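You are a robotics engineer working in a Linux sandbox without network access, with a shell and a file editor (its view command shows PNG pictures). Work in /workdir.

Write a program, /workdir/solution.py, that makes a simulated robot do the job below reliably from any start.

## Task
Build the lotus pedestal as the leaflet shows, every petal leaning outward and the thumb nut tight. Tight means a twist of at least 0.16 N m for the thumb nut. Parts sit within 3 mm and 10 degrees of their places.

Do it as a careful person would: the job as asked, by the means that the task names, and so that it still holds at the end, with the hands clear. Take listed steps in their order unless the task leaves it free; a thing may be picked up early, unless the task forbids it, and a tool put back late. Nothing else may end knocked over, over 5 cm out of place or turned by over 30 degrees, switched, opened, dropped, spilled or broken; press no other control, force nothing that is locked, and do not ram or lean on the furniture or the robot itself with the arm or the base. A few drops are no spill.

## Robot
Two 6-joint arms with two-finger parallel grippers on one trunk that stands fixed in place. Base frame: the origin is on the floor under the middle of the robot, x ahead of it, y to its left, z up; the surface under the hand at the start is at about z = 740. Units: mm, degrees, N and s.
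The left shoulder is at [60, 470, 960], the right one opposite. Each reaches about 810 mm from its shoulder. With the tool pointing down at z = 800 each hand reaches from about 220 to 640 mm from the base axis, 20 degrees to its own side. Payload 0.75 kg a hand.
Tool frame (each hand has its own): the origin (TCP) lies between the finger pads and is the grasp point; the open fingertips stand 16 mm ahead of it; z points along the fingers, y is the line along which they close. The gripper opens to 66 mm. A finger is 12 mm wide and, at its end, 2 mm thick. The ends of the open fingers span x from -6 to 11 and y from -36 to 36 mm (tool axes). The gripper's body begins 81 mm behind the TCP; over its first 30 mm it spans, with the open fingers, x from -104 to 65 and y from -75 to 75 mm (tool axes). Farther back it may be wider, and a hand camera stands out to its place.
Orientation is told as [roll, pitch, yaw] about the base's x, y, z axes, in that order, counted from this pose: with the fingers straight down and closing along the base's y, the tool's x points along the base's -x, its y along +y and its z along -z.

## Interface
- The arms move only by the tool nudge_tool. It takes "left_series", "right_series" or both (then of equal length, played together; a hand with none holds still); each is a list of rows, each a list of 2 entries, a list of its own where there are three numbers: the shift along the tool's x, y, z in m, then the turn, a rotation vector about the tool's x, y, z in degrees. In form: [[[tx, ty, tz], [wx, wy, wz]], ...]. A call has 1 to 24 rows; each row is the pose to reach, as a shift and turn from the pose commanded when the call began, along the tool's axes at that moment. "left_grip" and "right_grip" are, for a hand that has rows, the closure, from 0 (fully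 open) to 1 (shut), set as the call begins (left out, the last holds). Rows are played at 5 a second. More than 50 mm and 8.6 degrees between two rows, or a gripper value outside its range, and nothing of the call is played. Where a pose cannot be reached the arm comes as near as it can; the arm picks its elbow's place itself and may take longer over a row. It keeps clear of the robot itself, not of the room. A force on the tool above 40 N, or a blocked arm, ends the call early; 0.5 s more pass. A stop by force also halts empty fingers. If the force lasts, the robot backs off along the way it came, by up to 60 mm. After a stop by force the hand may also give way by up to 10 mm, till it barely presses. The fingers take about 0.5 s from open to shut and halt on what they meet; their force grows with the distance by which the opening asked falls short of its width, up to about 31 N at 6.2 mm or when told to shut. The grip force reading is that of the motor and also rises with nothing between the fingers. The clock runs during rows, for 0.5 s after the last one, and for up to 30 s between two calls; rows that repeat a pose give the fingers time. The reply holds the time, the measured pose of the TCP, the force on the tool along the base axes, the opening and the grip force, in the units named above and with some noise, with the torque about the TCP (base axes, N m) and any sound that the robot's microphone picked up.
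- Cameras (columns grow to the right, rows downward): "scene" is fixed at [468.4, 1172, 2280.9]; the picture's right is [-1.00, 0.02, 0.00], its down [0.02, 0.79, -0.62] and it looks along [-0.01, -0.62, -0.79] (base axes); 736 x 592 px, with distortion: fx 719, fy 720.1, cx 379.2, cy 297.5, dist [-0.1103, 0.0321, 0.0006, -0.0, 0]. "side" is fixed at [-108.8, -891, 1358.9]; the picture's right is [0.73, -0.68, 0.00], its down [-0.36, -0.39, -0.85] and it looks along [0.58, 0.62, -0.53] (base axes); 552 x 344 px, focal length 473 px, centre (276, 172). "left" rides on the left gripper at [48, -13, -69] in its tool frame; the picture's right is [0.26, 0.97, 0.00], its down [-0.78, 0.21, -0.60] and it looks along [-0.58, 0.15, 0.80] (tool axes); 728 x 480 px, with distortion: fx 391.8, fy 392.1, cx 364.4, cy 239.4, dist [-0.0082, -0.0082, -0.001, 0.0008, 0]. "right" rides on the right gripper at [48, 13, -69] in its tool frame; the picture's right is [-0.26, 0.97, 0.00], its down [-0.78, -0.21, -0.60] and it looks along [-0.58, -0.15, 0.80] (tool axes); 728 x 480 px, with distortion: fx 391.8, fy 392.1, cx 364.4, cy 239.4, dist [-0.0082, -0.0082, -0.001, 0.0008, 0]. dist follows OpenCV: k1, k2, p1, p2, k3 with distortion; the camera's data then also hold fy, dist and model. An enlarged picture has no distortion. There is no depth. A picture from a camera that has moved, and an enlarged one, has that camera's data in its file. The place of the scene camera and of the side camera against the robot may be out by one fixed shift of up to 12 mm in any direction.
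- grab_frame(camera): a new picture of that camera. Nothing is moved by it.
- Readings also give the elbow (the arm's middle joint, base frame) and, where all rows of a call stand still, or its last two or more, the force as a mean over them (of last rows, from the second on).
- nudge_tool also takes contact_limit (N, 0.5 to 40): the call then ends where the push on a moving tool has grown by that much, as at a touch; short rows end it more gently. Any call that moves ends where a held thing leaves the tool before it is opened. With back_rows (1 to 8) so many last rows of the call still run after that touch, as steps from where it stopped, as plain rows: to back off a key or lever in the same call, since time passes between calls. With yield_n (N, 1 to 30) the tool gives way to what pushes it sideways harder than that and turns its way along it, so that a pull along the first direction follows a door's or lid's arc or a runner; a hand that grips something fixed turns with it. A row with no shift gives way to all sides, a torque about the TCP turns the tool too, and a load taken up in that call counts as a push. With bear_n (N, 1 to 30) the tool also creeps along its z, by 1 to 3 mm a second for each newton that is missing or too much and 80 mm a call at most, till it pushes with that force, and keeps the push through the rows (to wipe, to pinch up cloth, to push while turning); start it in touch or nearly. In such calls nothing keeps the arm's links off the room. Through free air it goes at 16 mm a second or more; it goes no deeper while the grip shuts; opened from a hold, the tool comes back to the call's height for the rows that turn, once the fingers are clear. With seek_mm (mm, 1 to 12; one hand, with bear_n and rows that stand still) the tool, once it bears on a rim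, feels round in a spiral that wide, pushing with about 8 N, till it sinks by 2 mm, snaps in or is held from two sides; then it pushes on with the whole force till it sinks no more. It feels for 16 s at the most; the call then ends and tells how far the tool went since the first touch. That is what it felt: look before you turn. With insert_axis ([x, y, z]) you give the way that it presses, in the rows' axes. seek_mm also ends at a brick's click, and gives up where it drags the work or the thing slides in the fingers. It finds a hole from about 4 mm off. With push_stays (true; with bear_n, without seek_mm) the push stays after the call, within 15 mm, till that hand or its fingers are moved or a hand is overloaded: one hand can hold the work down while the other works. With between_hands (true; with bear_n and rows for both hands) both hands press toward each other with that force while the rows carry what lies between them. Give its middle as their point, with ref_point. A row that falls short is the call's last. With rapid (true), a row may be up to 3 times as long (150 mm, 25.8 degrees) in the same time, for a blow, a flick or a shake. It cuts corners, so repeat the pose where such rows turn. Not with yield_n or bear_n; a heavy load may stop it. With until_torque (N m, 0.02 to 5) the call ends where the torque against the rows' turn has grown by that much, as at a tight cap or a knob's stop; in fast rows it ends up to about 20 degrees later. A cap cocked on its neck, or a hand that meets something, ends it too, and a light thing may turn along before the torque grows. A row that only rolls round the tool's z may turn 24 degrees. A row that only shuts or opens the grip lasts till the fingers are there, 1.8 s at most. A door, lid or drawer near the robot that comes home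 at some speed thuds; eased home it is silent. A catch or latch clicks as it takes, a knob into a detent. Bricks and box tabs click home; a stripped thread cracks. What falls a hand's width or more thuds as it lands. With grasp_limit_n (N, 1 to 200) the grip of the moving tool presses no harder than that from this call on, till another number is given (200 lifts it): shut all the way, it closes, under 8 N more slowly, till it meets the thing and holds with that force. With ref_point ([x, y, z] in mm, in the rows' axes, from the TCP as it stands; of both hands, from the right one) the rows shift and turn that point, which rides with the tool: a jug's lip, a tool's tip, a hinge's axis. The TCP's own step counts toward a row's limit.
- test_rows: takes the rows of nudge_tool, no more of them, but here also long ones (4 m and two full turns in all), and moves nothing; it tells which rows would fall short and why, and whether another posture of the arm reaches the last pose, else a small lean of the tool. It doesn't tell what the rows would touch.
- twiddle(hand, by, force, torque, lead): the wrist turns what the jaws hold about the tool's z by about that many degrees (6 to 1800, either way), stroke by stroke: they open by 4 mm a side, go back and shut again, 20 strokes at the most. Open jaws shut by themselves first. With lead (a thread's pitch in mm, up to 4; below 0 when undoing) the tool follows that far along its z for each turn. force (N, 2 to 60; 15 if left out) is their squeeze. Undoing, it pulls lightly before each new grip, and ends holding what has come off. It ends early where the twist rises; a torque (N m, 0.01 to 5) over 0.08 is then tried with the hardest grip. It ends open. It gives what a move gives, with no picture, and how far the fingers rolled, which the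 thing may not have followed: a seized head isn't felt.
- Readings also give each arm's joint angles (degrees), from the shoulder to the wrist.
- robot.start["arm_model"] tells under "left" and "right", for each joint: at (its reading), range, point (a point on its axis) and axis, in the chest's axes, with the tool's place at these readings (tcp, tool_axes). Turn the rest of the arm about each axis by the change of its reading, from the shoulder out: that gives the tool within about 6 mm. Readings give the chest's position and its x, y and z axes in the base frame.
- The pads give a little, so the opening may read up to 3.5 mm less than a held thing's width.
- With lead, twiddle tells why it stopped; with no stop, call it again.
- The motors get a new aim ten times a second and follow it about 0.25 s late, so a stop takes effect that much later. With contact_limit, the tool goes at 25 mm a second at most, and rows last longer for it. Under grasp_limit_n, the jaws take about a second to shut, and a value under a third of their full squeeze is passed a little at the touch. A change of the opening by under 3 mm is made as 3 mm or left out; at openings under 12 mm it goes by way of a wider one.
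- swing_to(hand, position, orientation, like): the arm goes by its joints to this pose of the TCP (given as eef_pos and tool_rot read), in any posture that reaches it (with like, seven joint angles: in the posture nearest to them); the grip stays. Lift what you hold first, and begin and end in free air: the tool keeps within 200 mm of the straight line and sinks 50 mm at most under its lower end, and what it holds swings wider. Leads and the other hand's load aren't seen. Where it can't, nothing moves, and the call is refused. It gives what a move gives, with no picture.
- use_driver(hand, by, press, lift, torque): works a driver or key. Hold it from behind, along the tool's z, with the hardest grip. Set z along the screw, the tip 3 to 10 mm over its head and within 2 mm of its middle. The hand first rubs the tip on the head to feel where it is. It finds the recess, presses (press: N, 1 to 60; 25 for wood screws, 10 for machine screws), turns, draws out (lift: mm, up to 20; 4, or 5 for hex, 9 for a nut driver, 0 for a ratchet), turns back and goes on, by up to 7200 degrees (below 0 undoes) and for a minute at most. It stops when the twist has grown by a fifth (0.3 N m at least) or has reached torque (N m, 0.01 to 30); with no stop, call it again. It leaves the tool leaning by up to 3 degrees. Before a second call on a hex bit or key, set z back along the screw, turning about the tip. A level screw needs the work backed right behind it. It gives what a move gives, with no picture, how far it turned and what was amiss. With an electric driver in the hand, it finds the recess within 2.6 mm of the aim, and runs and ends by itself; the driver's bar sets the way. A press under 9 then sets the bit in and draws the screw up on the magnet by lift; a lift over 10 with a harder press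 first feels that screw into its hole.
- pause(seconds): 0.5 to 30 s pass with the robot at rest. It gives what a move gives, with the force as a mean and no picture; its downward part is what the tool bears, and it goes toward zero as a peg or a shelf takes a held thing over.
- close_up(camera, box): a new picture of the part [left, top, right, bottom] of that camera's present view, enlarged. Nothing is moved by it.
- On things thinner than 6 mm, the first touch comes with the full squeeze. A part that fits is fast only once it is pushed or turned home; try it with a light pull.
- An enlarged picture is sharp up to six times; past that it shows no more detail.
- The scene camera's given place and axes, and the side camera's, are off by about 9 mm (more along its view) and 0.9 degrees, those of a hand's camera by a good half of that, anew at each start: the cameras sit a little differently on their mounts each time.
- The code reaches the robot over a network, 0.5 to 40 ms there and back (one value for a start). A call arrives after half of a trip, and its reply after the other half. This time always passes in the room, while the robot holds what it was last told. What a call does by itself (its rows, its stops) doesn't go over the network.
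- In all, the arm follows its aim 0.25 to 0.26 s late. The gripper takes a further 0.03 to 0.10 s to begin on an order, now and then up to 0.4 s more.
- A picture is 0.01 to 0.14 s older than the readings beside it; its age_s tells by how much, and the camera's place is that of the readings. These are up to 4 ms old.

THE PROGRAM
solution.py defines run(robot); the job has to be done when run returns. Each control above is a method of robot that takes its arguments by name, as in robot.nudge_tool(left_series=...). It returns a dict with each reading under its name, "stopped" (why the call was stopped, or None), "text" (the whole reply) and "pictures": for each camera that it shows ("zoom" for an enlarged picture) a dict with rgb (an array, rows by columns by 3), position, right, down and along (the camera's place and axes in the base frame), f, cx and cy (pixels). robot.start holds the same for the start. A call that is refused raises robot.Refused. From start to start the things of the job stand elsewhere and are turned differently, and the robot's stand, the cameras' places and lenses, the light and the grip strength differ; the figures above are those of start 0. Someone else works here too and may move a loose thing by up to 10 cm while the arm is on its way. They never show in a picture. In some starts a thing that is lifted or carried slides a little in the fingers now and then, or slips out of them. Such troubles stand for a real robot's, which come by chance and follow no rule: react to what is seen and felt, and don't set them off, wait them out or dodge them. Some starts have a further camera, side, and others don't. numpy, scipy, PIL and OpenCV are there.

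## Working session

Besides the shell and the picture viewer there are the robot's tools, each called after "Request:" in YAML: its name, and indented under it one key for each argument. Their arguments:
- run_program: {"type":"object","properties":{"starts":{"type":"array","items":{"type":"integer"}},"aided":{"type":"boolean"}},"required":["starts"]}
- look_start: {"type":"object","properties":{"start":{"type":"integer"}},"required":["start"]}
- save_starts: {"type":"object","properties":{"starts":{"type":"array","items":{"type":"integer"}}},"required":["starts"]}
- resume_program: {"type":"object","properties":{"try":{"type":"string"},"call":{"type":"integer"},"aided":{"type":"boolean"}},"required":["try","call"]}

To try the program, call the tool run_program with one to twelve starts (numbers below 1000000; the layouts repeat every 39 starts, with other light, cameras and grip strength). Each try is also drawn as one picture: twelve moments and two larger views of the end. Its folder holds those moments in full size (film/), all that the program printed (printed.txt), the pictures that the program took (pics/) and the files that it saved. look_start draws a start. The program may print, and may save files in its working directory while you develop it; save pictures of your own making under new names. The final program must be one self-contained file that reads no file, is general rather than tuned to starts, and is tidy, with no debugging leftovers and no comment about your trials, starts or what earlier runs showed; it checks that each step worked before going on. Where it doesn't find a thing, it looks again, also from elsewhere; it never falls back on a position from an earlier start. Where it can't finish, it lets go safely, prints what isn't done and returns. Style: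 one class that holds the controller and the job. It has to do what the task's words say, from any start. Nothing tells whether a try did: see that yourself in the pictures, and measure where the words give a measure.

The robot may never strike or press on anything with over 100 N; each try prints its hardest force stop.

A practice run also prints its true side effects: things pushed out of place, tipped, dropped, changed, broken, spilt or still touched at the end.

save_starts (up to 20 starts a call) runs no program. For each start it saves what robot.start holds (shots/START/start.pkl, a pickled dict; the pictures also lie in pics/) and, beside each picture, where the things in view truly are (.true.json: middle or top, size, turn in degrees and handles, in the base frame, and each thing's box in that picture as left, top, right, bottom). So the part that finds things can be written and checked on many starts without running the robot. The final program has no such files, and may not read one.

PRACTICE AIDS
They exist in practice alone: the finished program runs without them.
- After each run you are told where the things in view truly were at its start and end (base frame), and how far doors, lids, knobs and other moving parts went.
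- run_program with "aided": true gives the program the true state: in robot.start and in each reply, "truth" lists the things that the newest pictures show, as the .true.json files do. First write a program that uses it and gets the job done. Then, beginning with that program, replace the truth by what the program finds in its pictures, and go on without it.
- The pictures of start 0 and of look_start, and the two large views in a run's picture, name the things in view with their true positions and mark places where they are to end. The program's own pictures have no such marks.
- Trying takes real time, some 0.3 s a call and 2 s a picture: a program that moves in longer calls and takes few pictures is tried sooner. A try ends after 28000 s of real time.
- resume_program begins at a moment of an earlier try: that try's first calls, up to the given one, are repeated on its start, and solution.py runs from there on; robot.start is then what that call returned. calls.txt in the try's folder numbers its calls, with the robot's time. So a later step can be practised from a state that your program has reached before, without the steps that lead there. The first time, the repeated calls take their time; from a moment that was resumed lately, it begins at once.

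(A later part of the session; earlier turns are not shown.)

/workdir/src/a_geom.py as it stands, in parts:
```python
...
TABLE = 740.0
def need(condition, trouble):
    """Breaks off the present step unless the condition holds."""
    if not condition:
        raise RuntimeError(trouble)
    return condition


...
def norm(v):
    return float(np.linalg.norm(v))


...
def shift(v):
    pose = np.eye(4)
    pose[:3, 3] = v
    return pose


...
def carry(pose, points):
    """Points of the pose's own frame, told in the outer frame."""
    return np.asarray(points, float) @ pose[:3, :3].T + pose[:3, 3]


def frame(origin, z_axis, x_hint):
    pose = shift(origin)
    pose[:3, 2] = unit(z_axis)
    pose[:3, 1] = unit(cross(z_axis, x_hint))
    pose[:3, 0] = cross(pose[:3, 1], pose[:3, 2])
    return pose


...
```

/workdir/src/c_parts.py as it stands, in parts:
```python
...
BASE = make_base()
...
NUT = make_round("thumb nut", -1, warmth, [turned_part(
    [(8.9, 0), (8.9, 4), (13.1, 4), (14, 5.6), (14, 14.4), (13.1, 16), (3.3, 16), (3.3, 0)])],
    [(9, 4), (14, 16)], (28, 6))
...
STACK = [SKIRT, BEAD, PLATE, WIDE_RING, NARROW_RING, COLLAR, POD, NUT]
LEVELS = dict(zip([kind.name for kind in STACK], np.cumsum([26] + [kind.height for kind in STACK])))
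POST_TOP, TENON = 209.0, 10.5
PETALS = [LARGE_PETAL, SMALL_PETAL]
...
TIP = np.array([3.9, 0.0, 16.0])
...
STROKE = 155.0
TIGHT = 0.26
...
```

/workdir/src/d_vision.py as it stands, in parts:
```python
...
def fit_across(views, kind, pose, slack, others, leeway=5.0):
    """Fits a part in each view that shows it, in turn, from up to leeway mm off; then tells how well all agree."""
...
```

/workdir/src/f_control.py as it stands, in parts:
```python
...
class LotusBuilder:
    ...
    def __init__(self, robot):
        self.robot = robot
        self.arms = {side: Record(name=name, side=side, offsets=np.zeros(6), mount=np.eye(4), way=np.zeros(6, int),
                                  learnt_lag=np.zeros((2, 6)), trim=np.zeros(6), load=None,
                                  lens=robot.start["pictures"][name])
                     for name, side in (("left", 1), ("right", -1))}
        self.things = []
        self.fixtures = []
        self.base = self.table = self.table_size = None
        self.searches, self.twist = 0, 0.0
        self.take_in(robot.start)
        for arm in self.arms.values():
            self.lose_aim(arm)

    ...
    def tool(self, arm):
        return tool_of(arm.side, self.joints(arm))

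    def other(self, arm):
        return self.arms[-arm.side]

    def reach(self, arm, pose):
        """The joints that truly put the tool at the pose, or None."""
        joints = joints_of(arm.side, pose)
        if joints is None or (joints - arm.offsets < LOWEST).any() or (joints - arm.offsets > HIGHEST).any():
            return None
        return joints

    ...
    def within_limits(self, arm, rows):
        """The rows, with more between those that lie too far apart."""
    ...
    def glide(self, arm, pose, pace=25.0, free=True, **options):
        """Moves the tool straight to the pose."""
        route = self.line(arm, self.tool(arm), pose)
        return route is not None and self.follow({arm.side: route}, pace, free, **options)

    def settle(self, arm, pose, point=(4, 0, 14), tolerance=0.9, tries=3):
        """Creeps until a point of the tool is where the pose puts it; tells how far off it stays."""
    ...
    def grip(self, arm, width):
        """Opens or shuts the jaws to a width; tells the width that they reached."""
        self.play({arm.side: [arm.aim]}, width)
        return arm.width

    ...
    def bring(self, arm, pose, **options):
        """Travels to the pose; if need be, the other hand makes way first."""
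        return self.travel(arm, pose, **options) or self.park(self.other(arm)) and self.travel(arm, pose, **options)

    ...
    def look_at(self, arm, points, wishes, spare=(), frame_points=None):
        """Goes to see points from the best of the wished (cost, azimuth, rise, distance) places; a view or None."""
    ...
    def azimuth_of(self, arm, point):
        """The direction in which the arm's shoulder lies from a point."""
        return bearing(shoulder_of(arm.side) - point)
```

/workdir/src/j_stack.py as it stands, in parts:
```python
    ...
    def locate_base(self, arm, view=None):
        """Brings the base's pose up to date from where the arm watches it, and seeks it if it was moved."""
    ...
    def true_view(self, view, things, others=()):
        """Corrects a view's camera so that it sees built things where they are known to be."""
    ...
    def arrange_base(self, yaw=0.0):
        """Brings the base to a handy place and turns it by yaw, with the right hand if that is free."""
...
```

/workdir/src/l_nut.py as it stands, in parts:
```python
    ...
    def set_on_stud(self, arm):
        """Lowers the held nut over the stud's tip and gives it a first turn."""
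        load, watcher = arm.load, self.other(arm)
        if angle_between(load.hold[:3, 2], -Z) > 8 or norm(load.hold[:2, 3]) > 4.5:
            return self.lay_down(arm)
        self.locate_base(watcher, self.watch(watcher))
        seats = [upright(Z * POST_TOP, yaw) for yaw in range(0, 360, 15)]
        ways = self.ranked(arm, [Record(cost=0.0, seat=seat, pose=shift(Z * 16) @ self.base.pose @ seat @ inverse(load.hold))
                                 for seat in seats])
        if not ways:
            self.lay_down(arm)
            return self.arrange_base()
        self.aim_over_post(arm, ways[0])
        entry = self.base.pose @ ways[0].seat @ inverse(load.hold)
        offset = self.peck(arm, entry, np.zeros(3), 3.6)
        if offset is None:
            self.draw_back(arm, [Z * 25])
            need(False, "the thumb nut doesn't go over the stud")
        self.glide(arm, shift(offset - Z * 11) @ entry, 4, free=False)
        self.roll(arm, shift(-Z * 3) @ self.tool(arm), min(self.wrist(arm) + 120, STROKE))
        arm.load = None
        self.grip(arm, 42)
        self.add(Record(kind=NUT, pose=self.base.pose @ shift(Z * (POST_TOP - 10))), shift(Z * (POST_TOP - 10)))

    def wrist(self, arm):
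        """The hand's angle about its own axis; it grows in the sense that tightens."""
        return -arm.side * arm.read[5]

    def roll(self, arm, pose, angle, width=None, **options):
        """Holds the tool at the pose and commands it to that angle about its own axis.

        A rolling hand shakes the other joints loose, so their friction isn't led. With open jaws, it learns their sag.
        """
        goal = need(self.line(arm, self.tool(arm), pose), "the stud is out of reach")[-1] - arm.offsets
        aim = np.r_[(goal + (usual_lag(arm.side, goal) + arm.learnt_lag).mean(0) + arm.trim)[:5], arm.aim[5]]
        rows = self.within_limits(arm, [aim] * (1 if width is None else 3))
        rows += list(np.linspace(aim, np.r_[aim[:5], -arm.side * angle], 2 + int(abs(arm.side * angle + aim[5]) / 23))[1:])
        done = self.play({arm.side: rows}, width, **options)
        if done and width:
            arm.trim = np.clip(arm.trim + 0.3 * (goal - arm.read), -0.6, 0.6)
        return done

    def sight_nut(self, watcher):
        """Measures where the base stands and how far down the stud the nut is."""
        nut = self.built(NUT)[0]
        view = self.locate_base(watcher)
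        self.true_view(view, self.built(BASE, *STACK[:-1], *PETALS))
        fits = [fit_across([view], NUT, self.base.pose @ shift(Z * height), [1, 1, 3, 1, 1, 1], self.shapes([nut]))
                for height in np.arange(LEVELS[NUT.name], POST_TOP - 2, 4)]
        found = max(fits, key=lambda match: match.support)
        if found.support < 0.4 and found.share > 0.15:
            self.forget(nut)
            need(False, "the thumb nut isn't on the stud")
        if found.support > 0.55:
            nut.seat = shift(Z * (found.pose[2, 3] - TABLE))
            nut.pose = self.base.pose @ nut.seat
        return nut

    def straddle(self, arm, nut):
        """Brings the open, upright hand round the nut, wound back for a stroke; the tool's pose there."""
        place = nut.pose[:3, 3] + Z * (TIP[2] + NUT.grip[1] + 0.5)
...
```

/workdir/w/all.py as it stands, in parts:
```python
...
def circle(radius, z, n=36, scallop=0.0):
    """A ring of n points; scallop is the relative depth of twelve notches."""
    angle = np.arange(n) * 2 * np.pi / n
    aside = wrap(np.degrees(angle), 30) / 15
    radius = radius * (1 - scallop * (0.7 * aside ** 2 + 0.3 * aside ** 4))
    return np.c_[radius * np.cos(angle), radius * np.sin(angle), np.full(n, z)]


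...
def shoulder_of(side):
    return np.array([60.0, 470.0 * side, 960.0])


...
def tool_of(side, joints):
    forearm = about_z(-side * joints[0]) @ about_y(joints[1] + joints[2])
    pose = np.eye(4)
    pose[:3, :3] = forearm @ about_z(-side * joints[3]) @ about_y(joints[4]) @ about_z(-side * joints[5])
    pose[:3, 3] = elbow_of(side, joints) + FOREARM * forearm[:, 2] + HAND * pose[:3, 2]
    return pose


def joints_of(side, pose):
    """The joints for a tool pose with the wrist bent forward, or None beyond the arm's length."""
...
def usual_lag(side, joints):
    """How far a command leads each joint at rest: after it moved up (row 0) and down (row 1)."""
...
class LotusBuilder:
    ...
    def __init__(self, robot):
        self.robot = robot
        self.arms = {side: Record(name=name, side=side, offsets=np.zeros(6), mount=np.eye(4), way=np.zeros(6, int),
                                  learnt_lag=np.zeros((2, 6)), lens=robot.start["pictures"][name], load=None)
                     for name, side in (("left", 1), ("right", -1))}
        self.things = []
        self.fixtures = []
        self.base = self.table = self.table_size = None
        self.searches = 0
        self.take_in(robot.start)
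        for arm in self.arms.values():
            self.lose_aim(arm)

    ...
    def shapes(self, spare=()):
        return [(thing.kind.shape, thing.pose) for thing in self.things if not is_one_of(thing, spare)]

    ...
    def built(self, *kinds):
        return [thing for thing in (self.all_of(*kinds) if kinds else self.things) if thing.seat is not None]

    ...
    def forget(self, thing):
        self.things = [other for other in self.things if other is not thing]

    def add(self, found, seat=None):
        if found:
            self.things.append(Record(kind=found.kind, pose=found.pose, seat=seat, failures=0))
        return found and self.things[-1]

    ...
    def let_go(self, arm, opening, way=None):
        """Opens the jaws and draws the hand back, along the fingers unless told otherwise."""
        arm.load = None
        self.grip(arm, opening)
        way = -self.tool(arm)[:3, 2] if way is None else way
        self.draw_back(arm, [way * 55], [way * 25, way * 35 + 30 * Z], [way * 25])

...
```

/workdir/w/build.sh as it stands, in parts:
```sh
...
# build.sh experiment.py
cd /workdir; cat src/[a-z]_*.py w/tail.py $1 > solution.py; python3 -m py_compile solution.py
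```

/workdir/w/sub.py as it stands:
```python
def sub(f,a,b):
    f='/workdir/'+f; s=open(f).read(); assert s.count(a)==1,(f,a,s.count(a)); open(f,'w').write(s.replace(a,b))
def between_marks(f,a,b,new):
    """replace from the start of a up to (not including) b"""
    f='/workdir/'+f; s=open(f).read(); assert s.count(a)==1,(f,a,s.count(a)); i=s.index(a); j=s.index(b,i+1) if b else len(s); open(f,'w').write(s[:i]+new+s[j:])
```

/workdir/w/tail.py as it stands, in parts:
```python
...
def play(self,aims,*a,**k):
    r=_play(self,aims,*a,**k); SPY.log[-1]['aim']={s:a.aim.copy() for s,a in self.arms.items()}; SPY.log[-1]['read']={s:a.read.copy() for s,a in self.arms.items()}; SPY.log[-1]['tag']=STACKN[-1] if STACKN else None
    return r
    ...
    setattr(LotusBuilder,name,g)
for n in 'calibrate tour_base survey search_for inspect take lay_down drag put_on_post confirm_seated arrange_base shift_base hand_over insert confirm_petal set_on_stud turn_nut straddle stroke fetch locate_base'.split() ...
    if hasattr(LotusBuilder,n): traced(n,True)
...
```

```bash
cd /workdir && grep -v "true_view\|grip right\|locate_base\| add \|> straddle\|> stroke" runs/023_start4/log.txt | sed 's/ True//; s/lag \[.* \([-0-9.]*\)\] M/lag \1 M/; s/sight_nut left -> thumb nut//' | cut -c1-120 | head -110
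```

```text
[1 499s] roll 120 q6 119.12 lag 0.9 M 0.02 Fz -2.10 w 26.50 err [0.9 0.6 0.7] yaw 61.31
[2 499s] > turn_nut right
[5 501s]  @[384.1 -26.9 937.8]
[6 505s]   roll -155.00 q6 -154.28 lag -0.7 M -0.02 Fz -1.80 w 41.60 err [-0.6 -0.0 -8.0] yaw 61.33
[8 506s]   settle right -> 2.06
[10 512s]   roll 135.00 q6 134.60 lag 0.4 M 0.04 Fz 2.20 w 26.50 err [-0.9 1.5 2.7] yaw 61.33
[12 513s]  @[384.2 -26.4 937.4]
[13 517s]   roll -155.00 q6 -154.77 lag -0.2 M -0.01 Fz 1.60 w 41.60 err [1.2 0.8 6.4] yaw 60.57
[14 518s]   settle right -> 1.60
[16 523s]   roll 135.00 q6 134.20 lag 0.8 M -0.02 Fz -1.90 w 26.50 err [-0.1 1.1 0.4] yaw 60.57
[18 524s]  @[384.8 -24.7 936.5]
[19 528s]   roll -155.00 q6 -154.40 lag -0.6 M 0.02 Fz 2.30 w 41.60 err [0.7 0.4 4.7] yaw 59.33
[21 529s]   settle right -> 1.78
[23 531s]   STOPPED nudge_tool stopped in row 4 (right hand): the torque grew by the amount asked; the commanded pose is
[23 531s]   roll 135.00 False q6 -143.70 lag 0.0 M 0.00 Fz 0.00 w 26.50 err [0.5 -0.4 6.7] yaw 59.33
[24 532s]   roll -138.70 q6 -140.98 lag 2.3 M 0.05 Fz 16.50 w 26.50 err [0.8 -0.4 18.3] yaw 59.33
[25 533s]   roll -135.98 q6 -138.19 lag 2.2 M 0.07 Fz 16.40 w 26.50 err [0.9 -0.5 18.2] yaw 59.33
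[26 534s]   roll -133.19 q6 -135.08 lag 1.9 M 0.03 Fz 7.50 w 26.50 err [0.8 -0.7 18.4] yaw 59.33
[27 537s]   roll 135.00 q6 132.32 lag 2.7 M 0.00 Fz -0.30 w 26.50 err [-1.3 2.5 5.7] yaw 59.33
[29 538s]  @[384.5 -22.2 935.8]
[30 542s]   roll -155.00 q6 -156.29 lag 1.3 M 0.01 Fz -0.90 w 41.60 err [0.6 -0.5 -0.4] yaw 56.94
[30 542s]   settle right -> 0.79
[32 547s]   roll 135.00 q6 132.71 lag 2.3 M 0.04 Fz 0.80 w 26.60 err [-1.8 2.3 2.6] yaw 56.94
[34 548s]  @[383.7 -20.1 934.9]
[35 552s]   roll -155.00 q6 -156.09 lag 1.1 M -0.01 Fz -0.10 w 41.80 err [0.4 -0.7 3.5] yaw 55.18
[36 553s]   settle right -> 2.16
[38 555s]   STOPPED nudge_tool stopped in row 3 (right hand): the torque grew by the amount asked; the commanded pose is
[38 555s]   roll 135.00 False q6 -150.29 lag 0.0 M -0.01 Fz 3.90 w 26.50 err [0.3 -0.5 7.3] yaw 55.18
[39 556s]   roll -145.29 q6 -146.39 lag 1.1 M 0.01 Fz 15.80 w 26.50 err [0.5 -0.6 19.1] yaw 55.18
[40 557s]   roll -141.39 q6 -142.39 lag 1.0 M 0.10 Fz 14.00 w 26.50 err [0.6 -0.6 19.1] yaw 55.18
[41 558s]   roll -137.39 q6 -138.59 lag 1.2 M 0.05 Fz 15.10 w 26.50 err [0.6 -0.6 19.1] yaw 55.18
[42 559s]   roll -133.59 q6 -134.49 lag 0.9 M 0.02 Fz 13.50 w 26.50 err [0.7 -0.7 19.1] yaw 55.18
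[43 560s]   roll -129.49 q6 -130.49 lag 1.0 M 0.05 Fz 13.20 w 26.50 err [0.6 -0.7 19.0] yaw 55.18
[44 563s]   roll 135.00 q6 133.51 lag 1.5 M 0.01 Fz 4.80 w 26.50 err [-1.1 1.2 6.1] yaw 55.18
[46 564s]  @[383.5 -18.8 934.2]
[47 568s]   roll -155.00 q6 -154.69 lag -0.3 M 0.01 Fz 0.70 w 42.50 err [0.4 0.2 1.2] yaw 54.34
[47 568s]   settle right -> 0.92
[49 572s]   roll 135.00 q6 133.50 lag 1.5 M 0.06 Fz 2.90 w 26.80 err [-1.6 3.5 4.0] yaw 54.34
[51 573s]  @[382.8 -16.3 933.2]
[52 577s]   roll -155.00 q6 -155.09 lag 0.1 M -0.01 Fz -3.00 w 41.90 err [-0.9 -0.0 3.3] yaw 52.13
[52 577s]   settle right -> 2.18
[54 581s]   roll 135.00 q6 133.52 lag 1.5 M 0.01 Fz 2.20 w 26.50 err [-1.0 0.9 6.0] yaw 52.13
[56 582s]  @[382.3 -14.8 932.4]
[57 586s]   roll -155.00 q6 -155.39 lag 0.4 M -0.02 Fz 2.10 w 42.50 err [0.6 -0.5 -2.8] yaw 51.43
[57 586s]   settle right -> 1.87
[59 591s]   roll 135.00 q6 133.21 lag 1.8 M 0.26 Fz -0.10 w 26.60 err [-0.7 1.0 -0.3] yaw 51.43
[62 593s]   roll 138.21 q6 135.41 lag 2.8 M 0.42 Fz 5.40 w 26.60 err [-0.6 1.3 11.5] yaw 12.90
[64 594s]   roll 140.41 q6 137.82 lag 2.6 M 0.36 Fz 10.80 w 26.60 err [-0.7 1.9 11.6] yaw 13.10
[66 595s]   roll 142.82 q6 141.22 lag 1.6 M 0.20 Fz 7.30 w 26.50 err [-0.4 2.6 11.6] yaw 13.16
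[68 596s]   roll 146.22 q6 144.22 lag 2.0 M 0.31 Fz 3.80 w 26.50 err [-0.3 2.6 11.6] yaw 13.10
[70 597s]   roll 149.22 q6 147.12 lag 2.1 M 0.30 Fz 2.20 w 26.30 err [-0.1 2.4 11.7] yaw 12.19
[72 598s]   roll 152.12 q6 149.72 lag 2.4 M 0.30 Fz 12.00 w 26.30 err [0.1 2.5 11.6] yaw 11.47
[74 600s]   roll 154.72 q6 152.50 lag 2.2 M 0.34 Fz 8.00 w 26.30 err [0.3 2.7 11.6] yaw 11.34
[76 601s]   roll 157.50 q6 156.00 lag 1.5 M 0.24 Fz 6.10 w 25.70 err [0.8 2.7 11.6] yaw 11.10
[78 602s]   roll 161.00 q6 159.50 lag 1.5 M 0.14 Fz 10.00 w 25.40 err [1.4 3.0 11.5] yaw 10.21
[80 603s]   roll 164.50 q6 162.80 lag 1.7 M 0.19 Fz 8.40 w 24.80 err [1.9 3.1 11.6] yaw 10.05
[83 604s]  @[383.6 -18.7 933.2]
[87 616s]   settle right -> 0.84
[90 619s]   settle right -> 0.93
[92 622s]   STOPPED nudge_tool stopped in row 6 (right hand): the held thing left the tool; the commanded pose is now th
[92 622s]   roll 135.00 False q6 -79.89 lag 0.0 M 0.05 Fz -2.20 w 0.00 err [2.9 -3.3 5.0] yaw 9.31
[93 623s]   roll -74.89 q6 -76.29 lag 1.4 M 0.10 Fz 14.40 w 0.00 err [4.6 -2.2 15.5] yaw 9.31
[94 624s]   roll -71.29 q6 -72.79 lag 1.5 M 0.09 Fz 16.40 w 0.00 err [4.5 -2.2 15.4] yaw 9.31
[95 625s]   roll -67.79 q6 -69.48 lag 1.7 M 0.10 Fz 14.00 w 0.00 err [4.4 -2.2 15.5] yaw 9.31
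[96 626s]   roll -64.48 q6 -65.99 lag 1.5 M 0.11 Fz 14.80 w 0.00 err [4.4 -2.2 15.5] yaw 9.31
[97 627s]   roll -60.99 q6 -62.61 lag 1.6 M 0.11 Fz 13.70 w 0.00 err [4.4 -2.3 15.6] yaw 9.31
[98 628s]   roll -57.61 q6 -59.10 lag 1.5 M 0.11 Fz 13.10 w 0.00 err [4.3 -2.4 15.6] yaw 9.31
[99 629s]   roll -54.10 q6 -55.08 lag 1.0 M 0.06 Fz 6.70 w 0.00 err [4.9 -3.3 13.7] yaw 9.31
[100 630s]   roll -50.08 q6 -51.58 lag 1.5 M 0.06 Fz 11.90 w 0.00 err [5.0 -3.3 13.6] yaw 9.31
[101 631s]   roll -46.58 q6 -48.08 lag 1.5 M 0.07 Fz 14.20 w 0.00 err [5.1 -3.4 13.3] yaw 9.31
[102 633s]   roll 135.00 q6 133.51 lag 1.5 M 0.02 Fz -1.30 w 0.00 err [0.2 -0.2 4.6] yaw 9.31
[105 634s]  @[384.7 3.8 932.5]
[105 634s]   !! straddle RuntimeError('the stud is out of reach')
```

```bash
cd /workdir && cat > /tmp/e.py <<'EOF'
exec(open('/workdir/w/sub.py').read())
between_marks('src/l_nut.py','        self.roll(arm, shift(-Z * 3) @ self.tool(arm), min(',None,'''        arm.load = None
        self.grip(arm, 42)
        self.add(Record(kind=NUT, pose=self.base.pose @ shift(Z * (POST_TOP - 10))), shift(Z * (POST_TOP - 10)))

    def wrist(self, arm, joints):
        """The hand's angle about its own axis; it grows in the sense that tightens."""
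        return -arm.side * joints[5]

    def upright_over(self, arm, place, angle):
        """The joints that stand the tool upright at the place, with the hand at that angle; or None."""
        joints = joints_of(arm.side, frame(place, -Z, X))
        return joints is not None and tool_of(arm.side, np.r_[joints[:5], arm.offsets[5] - arm.side * angle])

    def roll(self, arm, place, angle, step=23, width=None, **options):
        """Turns the upright hand to that angle. Rolling shakes the other joints loose, so their friction isn't led."""
        goal = joints_of(arm.side, frame(place, -Z, X)) - arm.offsets
        aim = np.r_[(goal + (usual_lag(arm.side, goal) + arm.learnt_lag).mean(0))[:5], arm.aim[5]]
        rows = self.within_limits(arm, [aim] * (1 if width is None else 3))
        rows += list(np.linspace(aim, np.r_[aim[:5], -arm.side * angle], 2 + int(abs(angle - self.wrist(arm, aim)) / step))[1:])
        return self.play({arm.side: rows}, width, **options)

    def sight_nut(self, watcher):
        """Measures where the base stands and how far down the stud the nut is."""
        nut = self.built(NUT)[0]
        view = self.locate_base(watcher)
        self.true_view(view, self.built(BASE, *STACK[:-1], *PETALS))
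        fits = [fit_across([view], NUT, self.base.pose @ shift(Z * height), [1, 1, 3, 1, 1, 1], self.shapes([nut]))
                for height in np.arange(LEVELS[NUT.name], POST_TOP - 2, 4)]
        found = max(fits, key=lambda match: match.support)
        if found.support < 0.4 and found.share > 0.15:
            self.forget(nut)
            need(False, "the thumb nut isn't on the stud")
        if found.support > 0.55:
            nut.seat = shift(Z * (found.pose[2, 3] - TABLE))
            nut.pose = self.base.pose @ nut.seat
        return nut

    def straddle(self, arm, nut, angle):
        """Brings the open, upright hand round the nut at that angle; tells where the tool then stands.

        Small misses are left alone: the jaws draw the base under the hand's axis.
        """
        place, here = nut.pose[:3, 3] + Z * (TIP[2] + NUT.grip[1] + 0.5), self.tool(arm)[:3, 3]
        near = norm((here - place)[:2]) < 5 and abs(here[2] - place[2]) < 12
        if near:
            place[:2] = (here + 0.25 * (place - here))[:2]
        pose = self.upright_over(arm, place, angle)
        need(pose is not False, "the thumb nut is out of reach")
        if near:
            self.roll(arm, place, angle, width=42)
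        else:
            self.withdraw(arm)
            need(self.bring(arm, shift(Z * 30) @ pose, width=56), "no way to the thumb nut")
            self.settle(arm, shift(Z * 30) @ pose, TIP * Z, 1.2)
            self.glide(arm, pose, 12, free=False)
        self.settle(arm, pose, TIP * Z, 2.0, 2)
        return place

    def withdraw(self, arm):
        """Lifts an empty hand that is about the stud clear of it."""
        if norm(self.tool(arm)[:3, 3] - carry(self.base.pose, Z * POST_TOP)) < 70:
            self.let_go(arm, 56, Z)

    def turn_nut(self):
        """Turns the nut down the stud stroke by stroke, and tightens it."""
        arm = min(self.arms.values(), key=lambda arm: norm(shoulder_of(arm.side) - self.base.pose[:3, 3]) + 25 * arm.side)
        watcher, toward = self.other(arm), self.azimuth_of(self.other(arm), self.base.pose[:3, 3])
        above = self.upright_over(arm, carry(self.base.pose, Z * (POST_TOP + 42)), 0)
        if above is False or self.reach(arm, above) is None:
            self.withdraw(arm)
            return self.arrange_base()
        wishes = [(abs(aside) / 60 + rise / 40, toward + aside, rise, 330)
                  for aside in range(-60, 61, 20) for rise in (15, 25, 35)]
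        need(self.look_at(watcher, carry(self.base.pose, circle(15, 160, 6)), wishes, self.built()),
             "can't get a look at the thumb nut")
        seated = self.twist > 0.12
        for _ in range(14):
            nut = self.sight_nut(watcher)
            place = self.straddle(arm, nut, 0 if seated else -STROKE)
            if abs(self.grip(arm, 0) - NUT.grip[0] + 1.5) < 2:
                step = 23 if nut.seat[2, 3] > LEVELS[NUT.name] + 1 else 12
                seated = seated or not self.roll(arm, place - Z * 4, STROKE - 20, step, until_torque=0.14) or arm.moment > 0.11
                seated = seated and self.tighten(arm, place)
            self.grip(arm, 42)
            if self.twist >= TIGHT:
                return self.withdraw(arm)
        need(False, "the thumb nut doesn't get tight")

    def tighten(self, arm, place):
        """Turns the gripped nut by degrees, bearing down so that the base stays; False if it still runs free."""
        moments = []
        while len(moments) < 9 and self.twist < TIGHT and arm.width > NUT.grip[0] - 2.5:
            self.roll(arm, place - Z * 16, self.wrist(arm, arm.aim) + 2.5)
            moments.append(arm.moment)
            self.twist = max(self.twist, sum(moments[-2:]) / 2)
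            if len(moments) > 2 and max(moments[-3:]) < 0.12:
                return False
        return True
''')
sub('src/f_control.py','''learnt_lag=np.zeros((2, 6)), trim=np.zeros(6), load=None,
                                  lens=robot.start["pictures"][name])''','''learnt_lag=np.zeros((2, 6)), lens=robot.start["pictures"][name], load=None)''')
sub('w/tail.py','straddle stroke','straddle tighten')
EOF
python3 /tmp/e.py; cat src/g_calib.py; sed -n 1,60p src/a_geom.py
```

```text
    # ------------------------------------------------------------ calibration

    def search_base(self, view, guess=None):
        """The base in a view whose camera may be well off."""
        if guess is None:
            starts = [upright([x, y, TABLE], yaw) for x in (390, 470) for y in (-80, 0, 80) for yaw in range(0, 60, 10)]
        else:
            starts = [moved(guess, np.r_[0, 0, 0, tilt, yaw]) for yaw in (0, -5, 5)
                      for tilt in ((0, 0), (4, 0), (-4, 0), (0, 4), (0, -4))]
        slid = sorted((slide(view, BASE.shape, pose, 70, level=guess is None) for pose in starts), key=lambda s: -s[1])
        slack = [30, 30, 30, 5, 5, 6]
        fits = [fit(view, BASE.shape, pose, slack, tint=BASE.tint, reaches=(16, 12, 8, 4, 3)) for pose, _ in slid[:6]]
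        return max(fits, key=lambda found: found.support * min(found.count, 150))

    def solve_calibration(self, sightings, guess):
        """Joint offsets and camera mounts that bring all sightings of the base to one upright pose."""
        doubt = np.array([1.5, 1, 1, 3.5, 3.5, 3.5, 4, 4, 4, 0.5, 0.5, 0.5] * 2)

        def misses(values):
            for arm, own in zip(self.arms.values(), values[3:].reshape(2, 12)):
                arm.offsets, arm.mount = own[:6], moved(np.eye(4), own[6:])
            base, rows = upright([*values[:2], TABLE], values[2]), []
            for view, seen, weight in sightings:
                self.place_view(view)
                step = step_between(base, view.pose @ seen)
                step[5] = wrap(step[5], 60)
                rows.append(weight @ step)
            return np.array(rows)

        values = np.r_[guess[:2, 3], bearing(guess[:2, 0]), np.zeros(24)]
        trust = np.ones(len(sightings))
        for _ in range(3):
            values = least_squares(lambda v: np.r_[(misses(v) * trust[:, None]).ravel(), v[3:] / doubt], values, 1)
            sizes = np.linalg.norm(misses(values), axis=1)
            trust = 1 / np.sqrt(1 + (sizes / max(4, 2 * np.median(sizes))) ** 4)
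        return upright([*values[:2], TABLE], values[2])

    def sight_base(self, arm, guess):
        """One sighting of the base for the calibration, or None."""
        view = self.look(arm)
        found = self.search_base(view, guess)
        if found.support < 0.6 and guess is not None:
            found = self.search_base(view)
        if found.support < 0.6 or found.count < 80:
            return None
        if guess is not None:
            found.pose = found.pose @ turn(Z * 60 * round(wrap(bearing(guess[:2, 0]) - bearing(found.pose[:2, 0])) / 60))
        weight = np.linalg.inv(np.linalg.cholesky(found.spread + np.diag([0.4, 0.4, 0.4, 0.1, 0.1, 0.1]) ** 2))
        view.smooth = view.slopes = None
        return view, inverse(view.pose) @ found.pose, weight

    def tour_base(self):
        """Sights the base from many postures of both arms; tells whether it stood still meanwhile."""
        postures = [(0, 62, 370, 0), (-25, 72, 350, 65), (-20, 50, 350, 125), (20, 45, 430, 60), (30, 42, 340, -20),
                    (-15, 40, 420, -60), (20, 60, 350, -120), (0, 80, 370, -50)]
        sightings, guess = [], None
        for arm in self.arms.values():
            self.park(self.other(arm))
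            for azimuth, rise, distance, roll in postures:
                target = np.array([420.0, 0, 810]) if guess is None else guess[:3, 3] + 75 * Z
                poses = (self.looking_pose(arm, target, self.azimuth_of(arm, target) + azimuth * arm.side, rise - less,
                                           distance + 2 * less, roll * arm.side, 150) for less in (0, 8, 16))
                sighting = any(self.travel(arm, pose) for pose in poses) and self.sight_base(arm, guess)
                if sighting:
                    sightings.append(sighting)
                    guess = self.solve_calibration(sightings, sighting[0].pose @ sighting[1] if guess is None else guess)
                    self.things = [Record(kind=BASE, pose=guess, seat=np.eye(4))]
        if any(sum(view.side == side for view, _, _ in sightings) < 5 for side in self.arms):
            return False
        first, seen, _ = sightings[0]
        arm = self.arms[first.side]
        self.park(self.other(arm))
        last = self.travel(arm, tool_of(arm.side, first.read + arm.offsets)) and self.sight_base(arm, guess)
        change = step_between(first.pose @ seen, last[0].pose @ last[1]) if last else np.full(6, np.inf)
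        return norm(change[:3]) < 6 and abs(wrap(change[5], 60)) < 2

    def calibrate(self):
        """Learns from views of the base where the hands and their cameras truly are."""
        for arm in self.arms.values():
            pose = self.tool(arm)
            self.glide(arm, shift(Z * max(1070 - pose[2, 3], 0)) @ pose)
            self.anchor(arm)
        self.fixtures = [(make_solid(block((520, 900), 900, (TABLE, 1010)), spacing=60), np.eye(4)),
                         (WALL_SOLID, shift([660, 0, TABLE]))]
        need(any(self.tour_base() for _ in range(4)), "the base isn't to be seen standing still")
        self.base = self.things[0]
"""Builds the lotus pedestal with two arms and their hand cameras."""
from types import SimpleNamespace as Record

import cv2
import numpy as np

cv2.setNumThreads(1)

X, Y, Z = np.eye(3)
TABLE = 740.0


def need(condition, trouble):
    """Breaks off the present step unless the condition holds."""
    if not condition:
        raise RuntimeError(trouble)
    return condition


# ---------------------------------------------------------------- geometry
# Poses are 4 x 4 matrices. Lengths are in mm and angles in degrees.

def norm(v):
    return float(np.linalg.norm(v))


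def unit(v):
    return np.asarray(v, float) / norm(v)


def cross(a, b):
    return np.array([a[1] * b[2] - a[2] * b[1], a[2] * b[0] - a[0] * b[2], a[0] * b[1] - a[1] * b[0]])


def wrap(angle, period=360.0):
    return (angle + period / 2) % period - period / 2


def bearing(v):
    return float(np.degrees(np.arctan2(v[1], v[0])))


def heading(angle, rise=0.0):
    angle, rise = np.radians([angle, rise])
    return np.array([np.cos(angle) * np.cos(rise), np.sin(angle) * np.cos(rise), np.sin(rise)])


def angle_between(a, b):
    return float(np.degrees(np.arccos(np.clip(unit(a) @ unit(b), -1, 1))))


def shift(v):
    pose = np.eye(4)
    pose[:3, 3] = v
    return pose


def turn(rotation_vector):
    pose = np.eye(4)
    pose[:3, :3] = cv2.Rodrigues(np.radians(np.asarray(rotation_vector, float)))[0]
```

```bash
cd /workdir && cat src/d_vision.py
```

```text
# ---------------------------------------------------------------- pictures

def make_view(picture):
    """A picture without distortion, with the camera pose that the robot reports for it."""
    rgb, f = np.ascontiguousarray(picture["rgb"]), picture["f"]
    if "dist" in picture:
        lens = np.array([[f, 0, picture["cx"]], [0, picture["fy"], picture["cy"]], [0, 0, 1]])
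        plain = lens.copy()
        plain[1, 1] = f
        rgb = cv2.undistort(rgb, lens, np.array(picture["dist"], float), None, plain)
    pose = frame(picture["position"], picture["along"], picture["right"])
    return Record(smooth=cv2.GaussianBlur(rgb.astype(np.float32), (0, 0), 1.0), f=f, pose=pose, reported=pose,
                  middle=np.array([picture["cx"], picture["cy"]]), size=np.array(rgb.shape[1::-1]),
                  covers=[], slopes=None)


def project(view, points):
    local = carry(inverse(view.pose), points)
    return view.middle + view.f * local[..., :2] / np.maximum(local[..., 2:], 1.0)


def on_level(view, pixels, height):
    """Where the rays through these pixels meet a level plane."""
    pixels = np.asarray(pixels, float)
    rays = np.concatenate([(pixels - view.middle) / view.f, np.ones_like(pixels[..., :1])], -1)
    rays = rays @ view.pose[:3, :3].T
    eye = view.pose[:3, 3]
    return eye + rays * (height - eye[2]) / np.minimum(rays[..., 2:], -1e-3)


def inside(view, pixels, margin=2):
    return ((pixels > margin) & (pixels < view.size - 1 - margin)).all(-1)


def hidden(view, points, bodies):
    """Which points lie behind any of the (shape, pose) bodies."""
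    eye = view.pose[:3, 3]
    rays = (points - eye).astype(np.float32)
    limit = 1 + 0.35 / np.linalg.norm(rays, axis=1)[:, None]
    covered = np.zeros(len(points), bool)
    pixels = project(view, points)
    for shape, pose in bodies:
        corners = carry(pose, shape.points)
        flat = project(view, corners)
        near = ~covered & ((pixels >= flat.min(0)) & (pixels <= flat.max(0))).all(1)
        if not near.any():
            continue
        faces = shape.faces[shape.normals @ carry(inverse(pose), eye) > shape.levels]
        a, b, c = (corners - eye)[faces.T].transpose(0, 2, 1)
        duals = cross(b, c), cross(c, a), cross(a, b)
        volume = np.minimum((duals[0] * a).sum(0), -1e-9)
        u, v, w = (rays[near] @ (dual / volume).astype(np.float32) for dual in duals)
        covered[near] = ((np.minimum(np.minimum(u, v), w) >= 0) & (u + v + w > limit[near])).any(1)
    return covered


def edge_points(view, shape, pose, others=(), most=260):
    """Points on the shape's visible edges, with their pixels and outward normals there."""
    edges, rim = shown_edges(shape, carry(inverse(pose), view.pose[:3, 3]))
    corners = carry(pose, shape.points)
    keep = ((corners - view.pose[:3, 3]) @ view.pose[:3, 2] > 8)[edges].all(1)
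    edges, rim = edges[keep], rim[keep]
    flat = project(view, corners)
    run = flat[edges[:, 1]] - flat[edges[:, 0]]
    length = np.maximum(np.linalg.norm(run, axis=1), 1e-6)
    counted = np.minimum(length, view.size[0])
    whole = counted.sum() + 1e-6
    counted *= ((flat[edges].max(1) > 0) & (flat[edges].min(1) < view.size)).all(1)
    total = np.cumsum(counted)
    spacing = max(3.0, counted.sum() / (2 * most))
    marks = np.arange(1.0, counted.sum(), spacing)
    index = np.searchsorted(total, marks)
    part = (1 - (total[index] - marks) / counted[index])[:, None]
    points = corners[edges[index, 0]] * (1 - part) + corners[edges[index, 1]] * part
    pixels = project(view, points)
    keep = inside(view, pixels)
    keep[keep] = ~hidden(view, points[keep], [*view.covers, *others, (shape, pose)])
    index = index[keep]
    normals = np.c_[-run[index, 1], run[index, 0]] / length[index, None]
    return Record(points=points[keep], pixels=pixels[keep], normals=normals, rim=rim[index],
                  length=len(index) * spacing, share=len(index) * spacing / whole,
                  edges=edges[index], part=part[keep])


def edges_across(view, marks, reach, tint=None):
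    """Offsets and weights of the likeliest edges that cross each mark's normal.

    With a tint, a rim counts less where what lies inside it has another colour.
    """
    steps = np.arange(-reach, reach + 1)
    line = marks.pixels[:, None] + marks.normals[:, None] * np.arange(-reach - 4, reach + 5)[None, :, None]
    along = (marks.normals[:, ::-1] * [1, -1])[:, None]
    colours = sum(cv2.remap(view.smooth, (line + along * k).astype(np.float32), None, cv2.INTER_LINEAR,
                            borderMode=cv2.BORDER_REPLICATE) for k in (-2, 0, 2)) / 3
    slope = colours[:, 2:] - colours[:, :-2]
    hue = slope - colours[:, 1:-1] * (slope.sum(2) / (colours[:, 1:-1].sum(2) + 30))[..., None]
    size = np.sqrt((slope ** 2).sum(2) + 4 * (hue ** 2).sum(2))
    left, here, right = size[:, 2:-4], size[:, 3:-3], size[:, 4:-2]
    contrast = here / (colours[:, 4:-4].mean(2) + 25)
    weight = np.where((here >= left) & (here > right), np.clip((contrast - 0.04) / 0.2, 0, 1), 0)
    weight = weight * np.sqrt(here / (cv2.dilate(here, np.ones((1, 9), np.uint8)) + 1e-6))
    if tint is not None:
        inner, outer = tint(colours[:, 1:-7]), tint(colours[:, 7:-1])
        weight = np.where(marks.rim[:, None], weight * (0.1 + 0.9 * inner) * (1 - 0.3 * outer), weight)
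    offset = steps + (right - left) / np.maximum(4 * here - 2 * (left + right), 1e-6)
    best = np.argsort(-weight * np.exp(-(steps / reach) ** 2), axis=1)[:, :4]
    return np.take_along_axis(offset, best, 1), np.take_along_axis(weight, best, 1)


def pixel_rates(view, marks, origin):
    """Pixels along the marks' normals for each mm and degree of a step about origin."""
    local = carry(inverse(view.pose), marks.points)
    pull = np.c_[marks.normals, -(marks.normals * local[:, :2]).sum(1) / local[:, 2]] * view.f / local[:, 2:]
    pull = pull @ view.pose[:3, :3].T
    return np.c_[pull, np.radians(cross((marks.points - origin).T, pull.T).T)]


def oriented_edges(view):
    """For eight directions: how near each place is to an edge that faces that way (half size)."""
    logs = np.log(cv2.resize(view.smooth, None, fx=0.5, fy=0.5, interpolation=cv2.INTER_AREA) + 25)
    layers = np.dstack([logs.mean(2), 2 * (logs[..., 0] - logs[..., 1]), logs[..., 1] - logs[..., 2]])
    dx, dy = (cv2.Sobel(layers, cv2.CV_32F, *order, scale=0.25) for order in ((1, 0), (0, 1)))
    sizes = [np.sqrt(((dx * np.float32(np.cos(a)) + dy * np.float32(np.sin(a))) ** 2).sum(2))
             for a in np.arange(8) * np.pi / 8]
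    maps = []
    for k in range(8):
        clear = np.clip((sizes[k] - 1.5 * sizes[(k + 4) % 8] - 0.03) / 0.2, 0, 1)
        wide = cv2.GaussianBlur(cv2.dilate(clear, np.ones((3, 3), np.uint8)), (0, 0), 1.2)
        maps.append(np.pad(wide - cv2.blur(wide, (21, 21)) / 2, 81))
    return maps


def slide(view, shape, pose, reach, others=(), level=False):
    """The pose, moved by up to reach mm to where its edges match best, and that match.

    It moves across the line of sight or, with level, at its own height.
    """
    marks = edge_points(view, shape, pose, others, most=110)
    if len(marks.points) < 12:
        return pose, 0.0
    if view.slopes is None:
        view.slopes = oriented_edges(view)
    middle = marks.points.mean(0)
    scale = view.f / carry(inverse(view.pose), middle)[2]
    r = int(np.clip(reach * scale / 2, 2, 80))
    kinds = np.round(np.arctan2(marks.normals[:, 1], marks.normals[:, 0]) * 8 / np.pi).astype(int) % 8
    score = np.zeros((2 * r + 1, 2 * r + 1), np.float32)
    for (column, row), k in zip(((marks.pixels + 0.5) / 2).astype(int) + 81, kinds):
        score += view.slopes[k][row - r:row + r + 1, column - r:column + r + 1]
    row, column = np.unravel_index(score.argmax(), score.shape)
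    pixels = np.array([column - r, row - r]) * 2
    way = view.pose[:3, :2] @ (pixels / scale)
    if level:
        way = on_level(view, project(view, middle) + pixels, middle[2]) - middle
    return shift(way) @ pose, float(score.max() / len(kinds))


def fit(view, shape, pose, slack, others=(), tint=None, reaches=(16, 8, 4), expected=None):
    """Draws the shape's edges onto the picture's: the pose, and the share of edges that bear it out.

    slack is how far the pose may be from the expected one: six standard deviations (mm and
    degrees along the base axes), or their covariance.
    """
    expected = pose if expected is None else expected
    slack = np.asarray(slack, float)
    prior = np.linalg.inv(np.diag(slack ** 2) if slack.ndim == 1 else slack)
    for reach in reaches:
        marks = edge_points(view, shape, pose, others, most=260 if reach < 6 else 150)
        count = len(marks.points)
        if count < 12:
            return Record(pose=pose, support=0.0, count=count, length=0.0, share=0.0, spread=np.linalg.inv(prior))
        offsets, weights = edges_across(view, marks, reach, tint)
        rates = pixel_rates(view, marks, pose[:3, 3])
        drift, step = step_between(expected, pose), np.zeros(6)
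        for sigma in np.geomspace(reach / 2, max(reach / 7, 0.7), 7):
            miss = offsets - (rates @ step)[:, None]
            belief = weights * np.exp(-0.5 * (miss / sigma) ** 2)
            belief /= belief.sum(1, keepdims=True) + 0.15
            trust = min(1.0, 100 / count) / max(sigma, 1.0) ** 2
            stiffness = trust * (rates.T * belief.sum(1)) @ rates + prior
            step += np.linalg.solve(stiffness, trust * rates.T @ (belief * miss).sum(1) - prior @ (drift + step))
        pose = moved(pose, step)
    miss = offsets - (rates @ step)[:, None]
    allowed = max(1.2, 0.3 * view.f / norm(marks.points.mean(0) - view.pose[:3, 3]))
    hits = (np.minimum(2 * weights, 1) * np.exp(-0.5 * (miss / allowed) ** 2)).max(1)
    return Record(pose=pose, support=float(hits.mean()), count=count, length=marks.length, share=marks.share,
                  spread=np.linalg.inv(stiffness))


# ---------------------------------------------------------------- telling things apart

ON_A_LEVEL = [8, 8, 1.2, 0.6, 0.6, 12]
ANYHOW = [8, 8, 8, 14, 14, 14]
BETWEEN_VIEWS = np.diag([1.2, 1.2, 1.2, 0.5, 0.5, 0.5]) ** 2


def is_one_of(thing, things):
    return any(thing is other for other in things)


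def middle_of(thing):
    return carry(thing.pose, thing.kind.solid.middle)


def corners_of(kind, pose):
    return carry(pose, kind.shape.points)


def rested(kind, pose, level):
    """The pose, lowered or raised until the part rests on that level."""
    return shift(Z * (level - corners_of(kind, pose)[:, 2].min())) @ pose


def lies_level(thing):
    """Whether a thing lies as on a bare top: a petal on its back, any other part upright."""
    axis = -(thing.pose @ thing.kind.blade)[:3, 0] if is_one_of(thing.kind, PETALS) else thing.pose[:3, 2]
    return angle_between(axis, Z) < 3.5


def slack_of(thing):
    return [3, 3, 1.2, 0.5, 0.5, 4] if lies_level(thing) else [3, 3, 3, 5, 5, 5]


def pressing_point(thing, way):
    """Where a fingertip gets a purchase to draw a thing that way: in its bore, or on a petal's trailing side."""
    if not is_one_of(thing.kind, PETALS):
        return np.r_[middle_of(thing)[:2], corners_of(thing.kind, thing.pose)[:, 2].max()]
    blade = thing.pose @ thing.kind.blade
    if way @ blade[:3, 2] > 0.7:
        return carry(thing.pose, [-2.9, 0, -4])
    return blade[:3, 3] - way * 0.5 * max(thing.kind.outline[1]) + Z * 0.5


def usual_attitudes(kind):
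    if is_one_of(kind, PETALS):
        return [frame([0, 0, 0], heading(yaw), -Z) @ inverse(kind.blade) for yaw in range(0, 360, 15)]
    if is_one_of(kind, RACKS):
        return [turn(Z * yaw) for yaw in range(-20, 21, 4)]
    return [turn(Z * yaw) for yaw in range(0, max(kind.period, 1), 10)]


def odd_attitudes(kind):
    """How a part may lean on others or lie after a fall."""
    if is_one_of(kind, PETALS):
        tilts = [heading(way) * tilt for tilt in (25, 50, 75) for way in range(0, 360, 60 if tilt < 40 else 45)]
        return [turn(tilt) @ flat for tilt in tilts + [X * 180] for flat in usual_attitudes(kind)[::2]]
    if is_one_of(kind, RACKS):
        return []
    return [turn(X * 180) @ usual for usual in usual_attitudes(kind)] + [
        turn(heading(way) * tilt) for tilt in (25, 90, 155) for way in range(0, 360, 30)]


def fit_across(views, kind, pose, slack, others, leeway=5.0):
    """Fits a part in each view that shows it, in turn, from up to leeway mm off; then tells how well all agree."""
    for view in views:
        sight = pose[:3, 3] - view.pose[:3, 3]
        reach = int(np.clip(leeway * view.f / norm(sight), 8, 40))
        found = fit(view, kind.shape, pose, slack, others, kind.tint, (reach, reach * 2 // 3, reach // 3 + 2, 4))
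        if found.support > 0.45 and (found.share > 0.15 or found.length > 1000):
            sunk = TABLE - 2.5 - corners_of(kind, found.pose)[:, 2].min()
            pose = shift(sight * max(sunk, 0) / min(sight[2], -30)) @ found.pose
            slack, leeway = found.spread + BETWEEN_VIEWS, 4.0
    checks = [fit(view, kind.shape, pose, BETWEEN_VIEWS, others, kind.tint, (9, 4) if len(views) > 1 else (4,))
              for view in views]
    shares = np.array([check.share for check in checks]) + 1e-6
    return Record(kind=kind, pose=pose, length=checks[0].length, share=shares.max(),
                  support=float(shares ** 2 @ [check.support for check in checks] / (shares ** 2).sum()))


def best_match(views, guesses, reach, others, possible=bool, tried=5):
    """The (kind, pose, slack) guess that explains most of the edges about it, fitted."""
    slid = [(*slide(views[0], kind.shape, pose, reach or kind.solid.radius * 0.7 + 6, others, level=True), kind, slack)
            for kind, pose, slack in guesses]
    slid.sort(key=lambda entry: -entry[1])
    chosen = [entry for index, entry in enumerate(slid)
              if sum(earlier[2] is entry[2] for earlier in slid[:index]) < tried and entry[1] > 0.45 * slid[0][1]]
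    fits = [fit_across(views, kind, pose, slack, others) for pose, _, kind, slack in chosen]
    return next(filter(possible, sorted(fits, key=merit, reverse=True)), None)


def merit(found):
    return (found.support - 0.5) * np.sqrt(found.length) if found else -np.inf


def identify(views, pixel, kinds, others, possible, level=TABLE, reach=None):
    """What shows at a pixel of the first view, or None."""
    def guesses(attitudes, slack, lift):
        for kind in kinds:
            for attitude in attitudes(kind):
                pose = rested(kind, attitude, level + lift)
                middle = carry(pose, kind.solid.middle)
                yield kind, shift(on_level(views[0], pixel, middle[2]) - middle) @ pose, slack

    found = best_match(views, guesses(usual_attitudes, ON_A_LEVEL, 0), reach, others, possible)
    if found and found.support > 0.5 and is_one_of(found.kind, PETALS):
        freed = fit_across(views, found.kind, found.pose, ANYHOW, others)
        found = freed if freed.support > found.support + 0.04 and possible(freed) else found
    if reach is None and not (found and found.support > 0.8):
        odd = best_match(views, guesses(odd_attitudes, ANYHOW, 2), reach, others, possible, tried=12)
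        found = odd if odd and merit(odd) > merit(found) * 1.2 else found
    return found if found and found.support > 0.6 and found.share > 0.25 else None


def outline_of_table(views):
    """The ranges of x and y that the green top covers, along its own sides, and its yaw."""
    cells = np.dstack([*np.meshgrid(np.arange(150, 900, 3.0), np.arange(-900, 900, 3.0)), np.full((600, 250), TABLE)])
    green = np.zeros(cells.shape[:2], np.uint8)
    for view in views:
        mask = cv2.morphologyEx((greenness(view.smooth) > 0.5).astype(np.uint8), cv2.MORPH_OPEN, np.ones((7, 7)))
        green |= cv2.remap(mask, project(view, cells).astype(np.float32), None, cv2.INTER_NEAREST)
    _, labels, sizes, _ = cv2.connectedComponentsWithStats(green)
    points = cells[(labels > 0) & (sizes[labels, 4] > 2000)]
    yaw = min(np.arange(-12, 12.1, 0.25), key=lambda angle: np.ptp(np.percentile(points @ heading(angle), [0.3, 99.7])))
    return np.percentile(points @ about_z(yaw)[:, :2], [0.2, 99.8], axis=0).T, yaw
```

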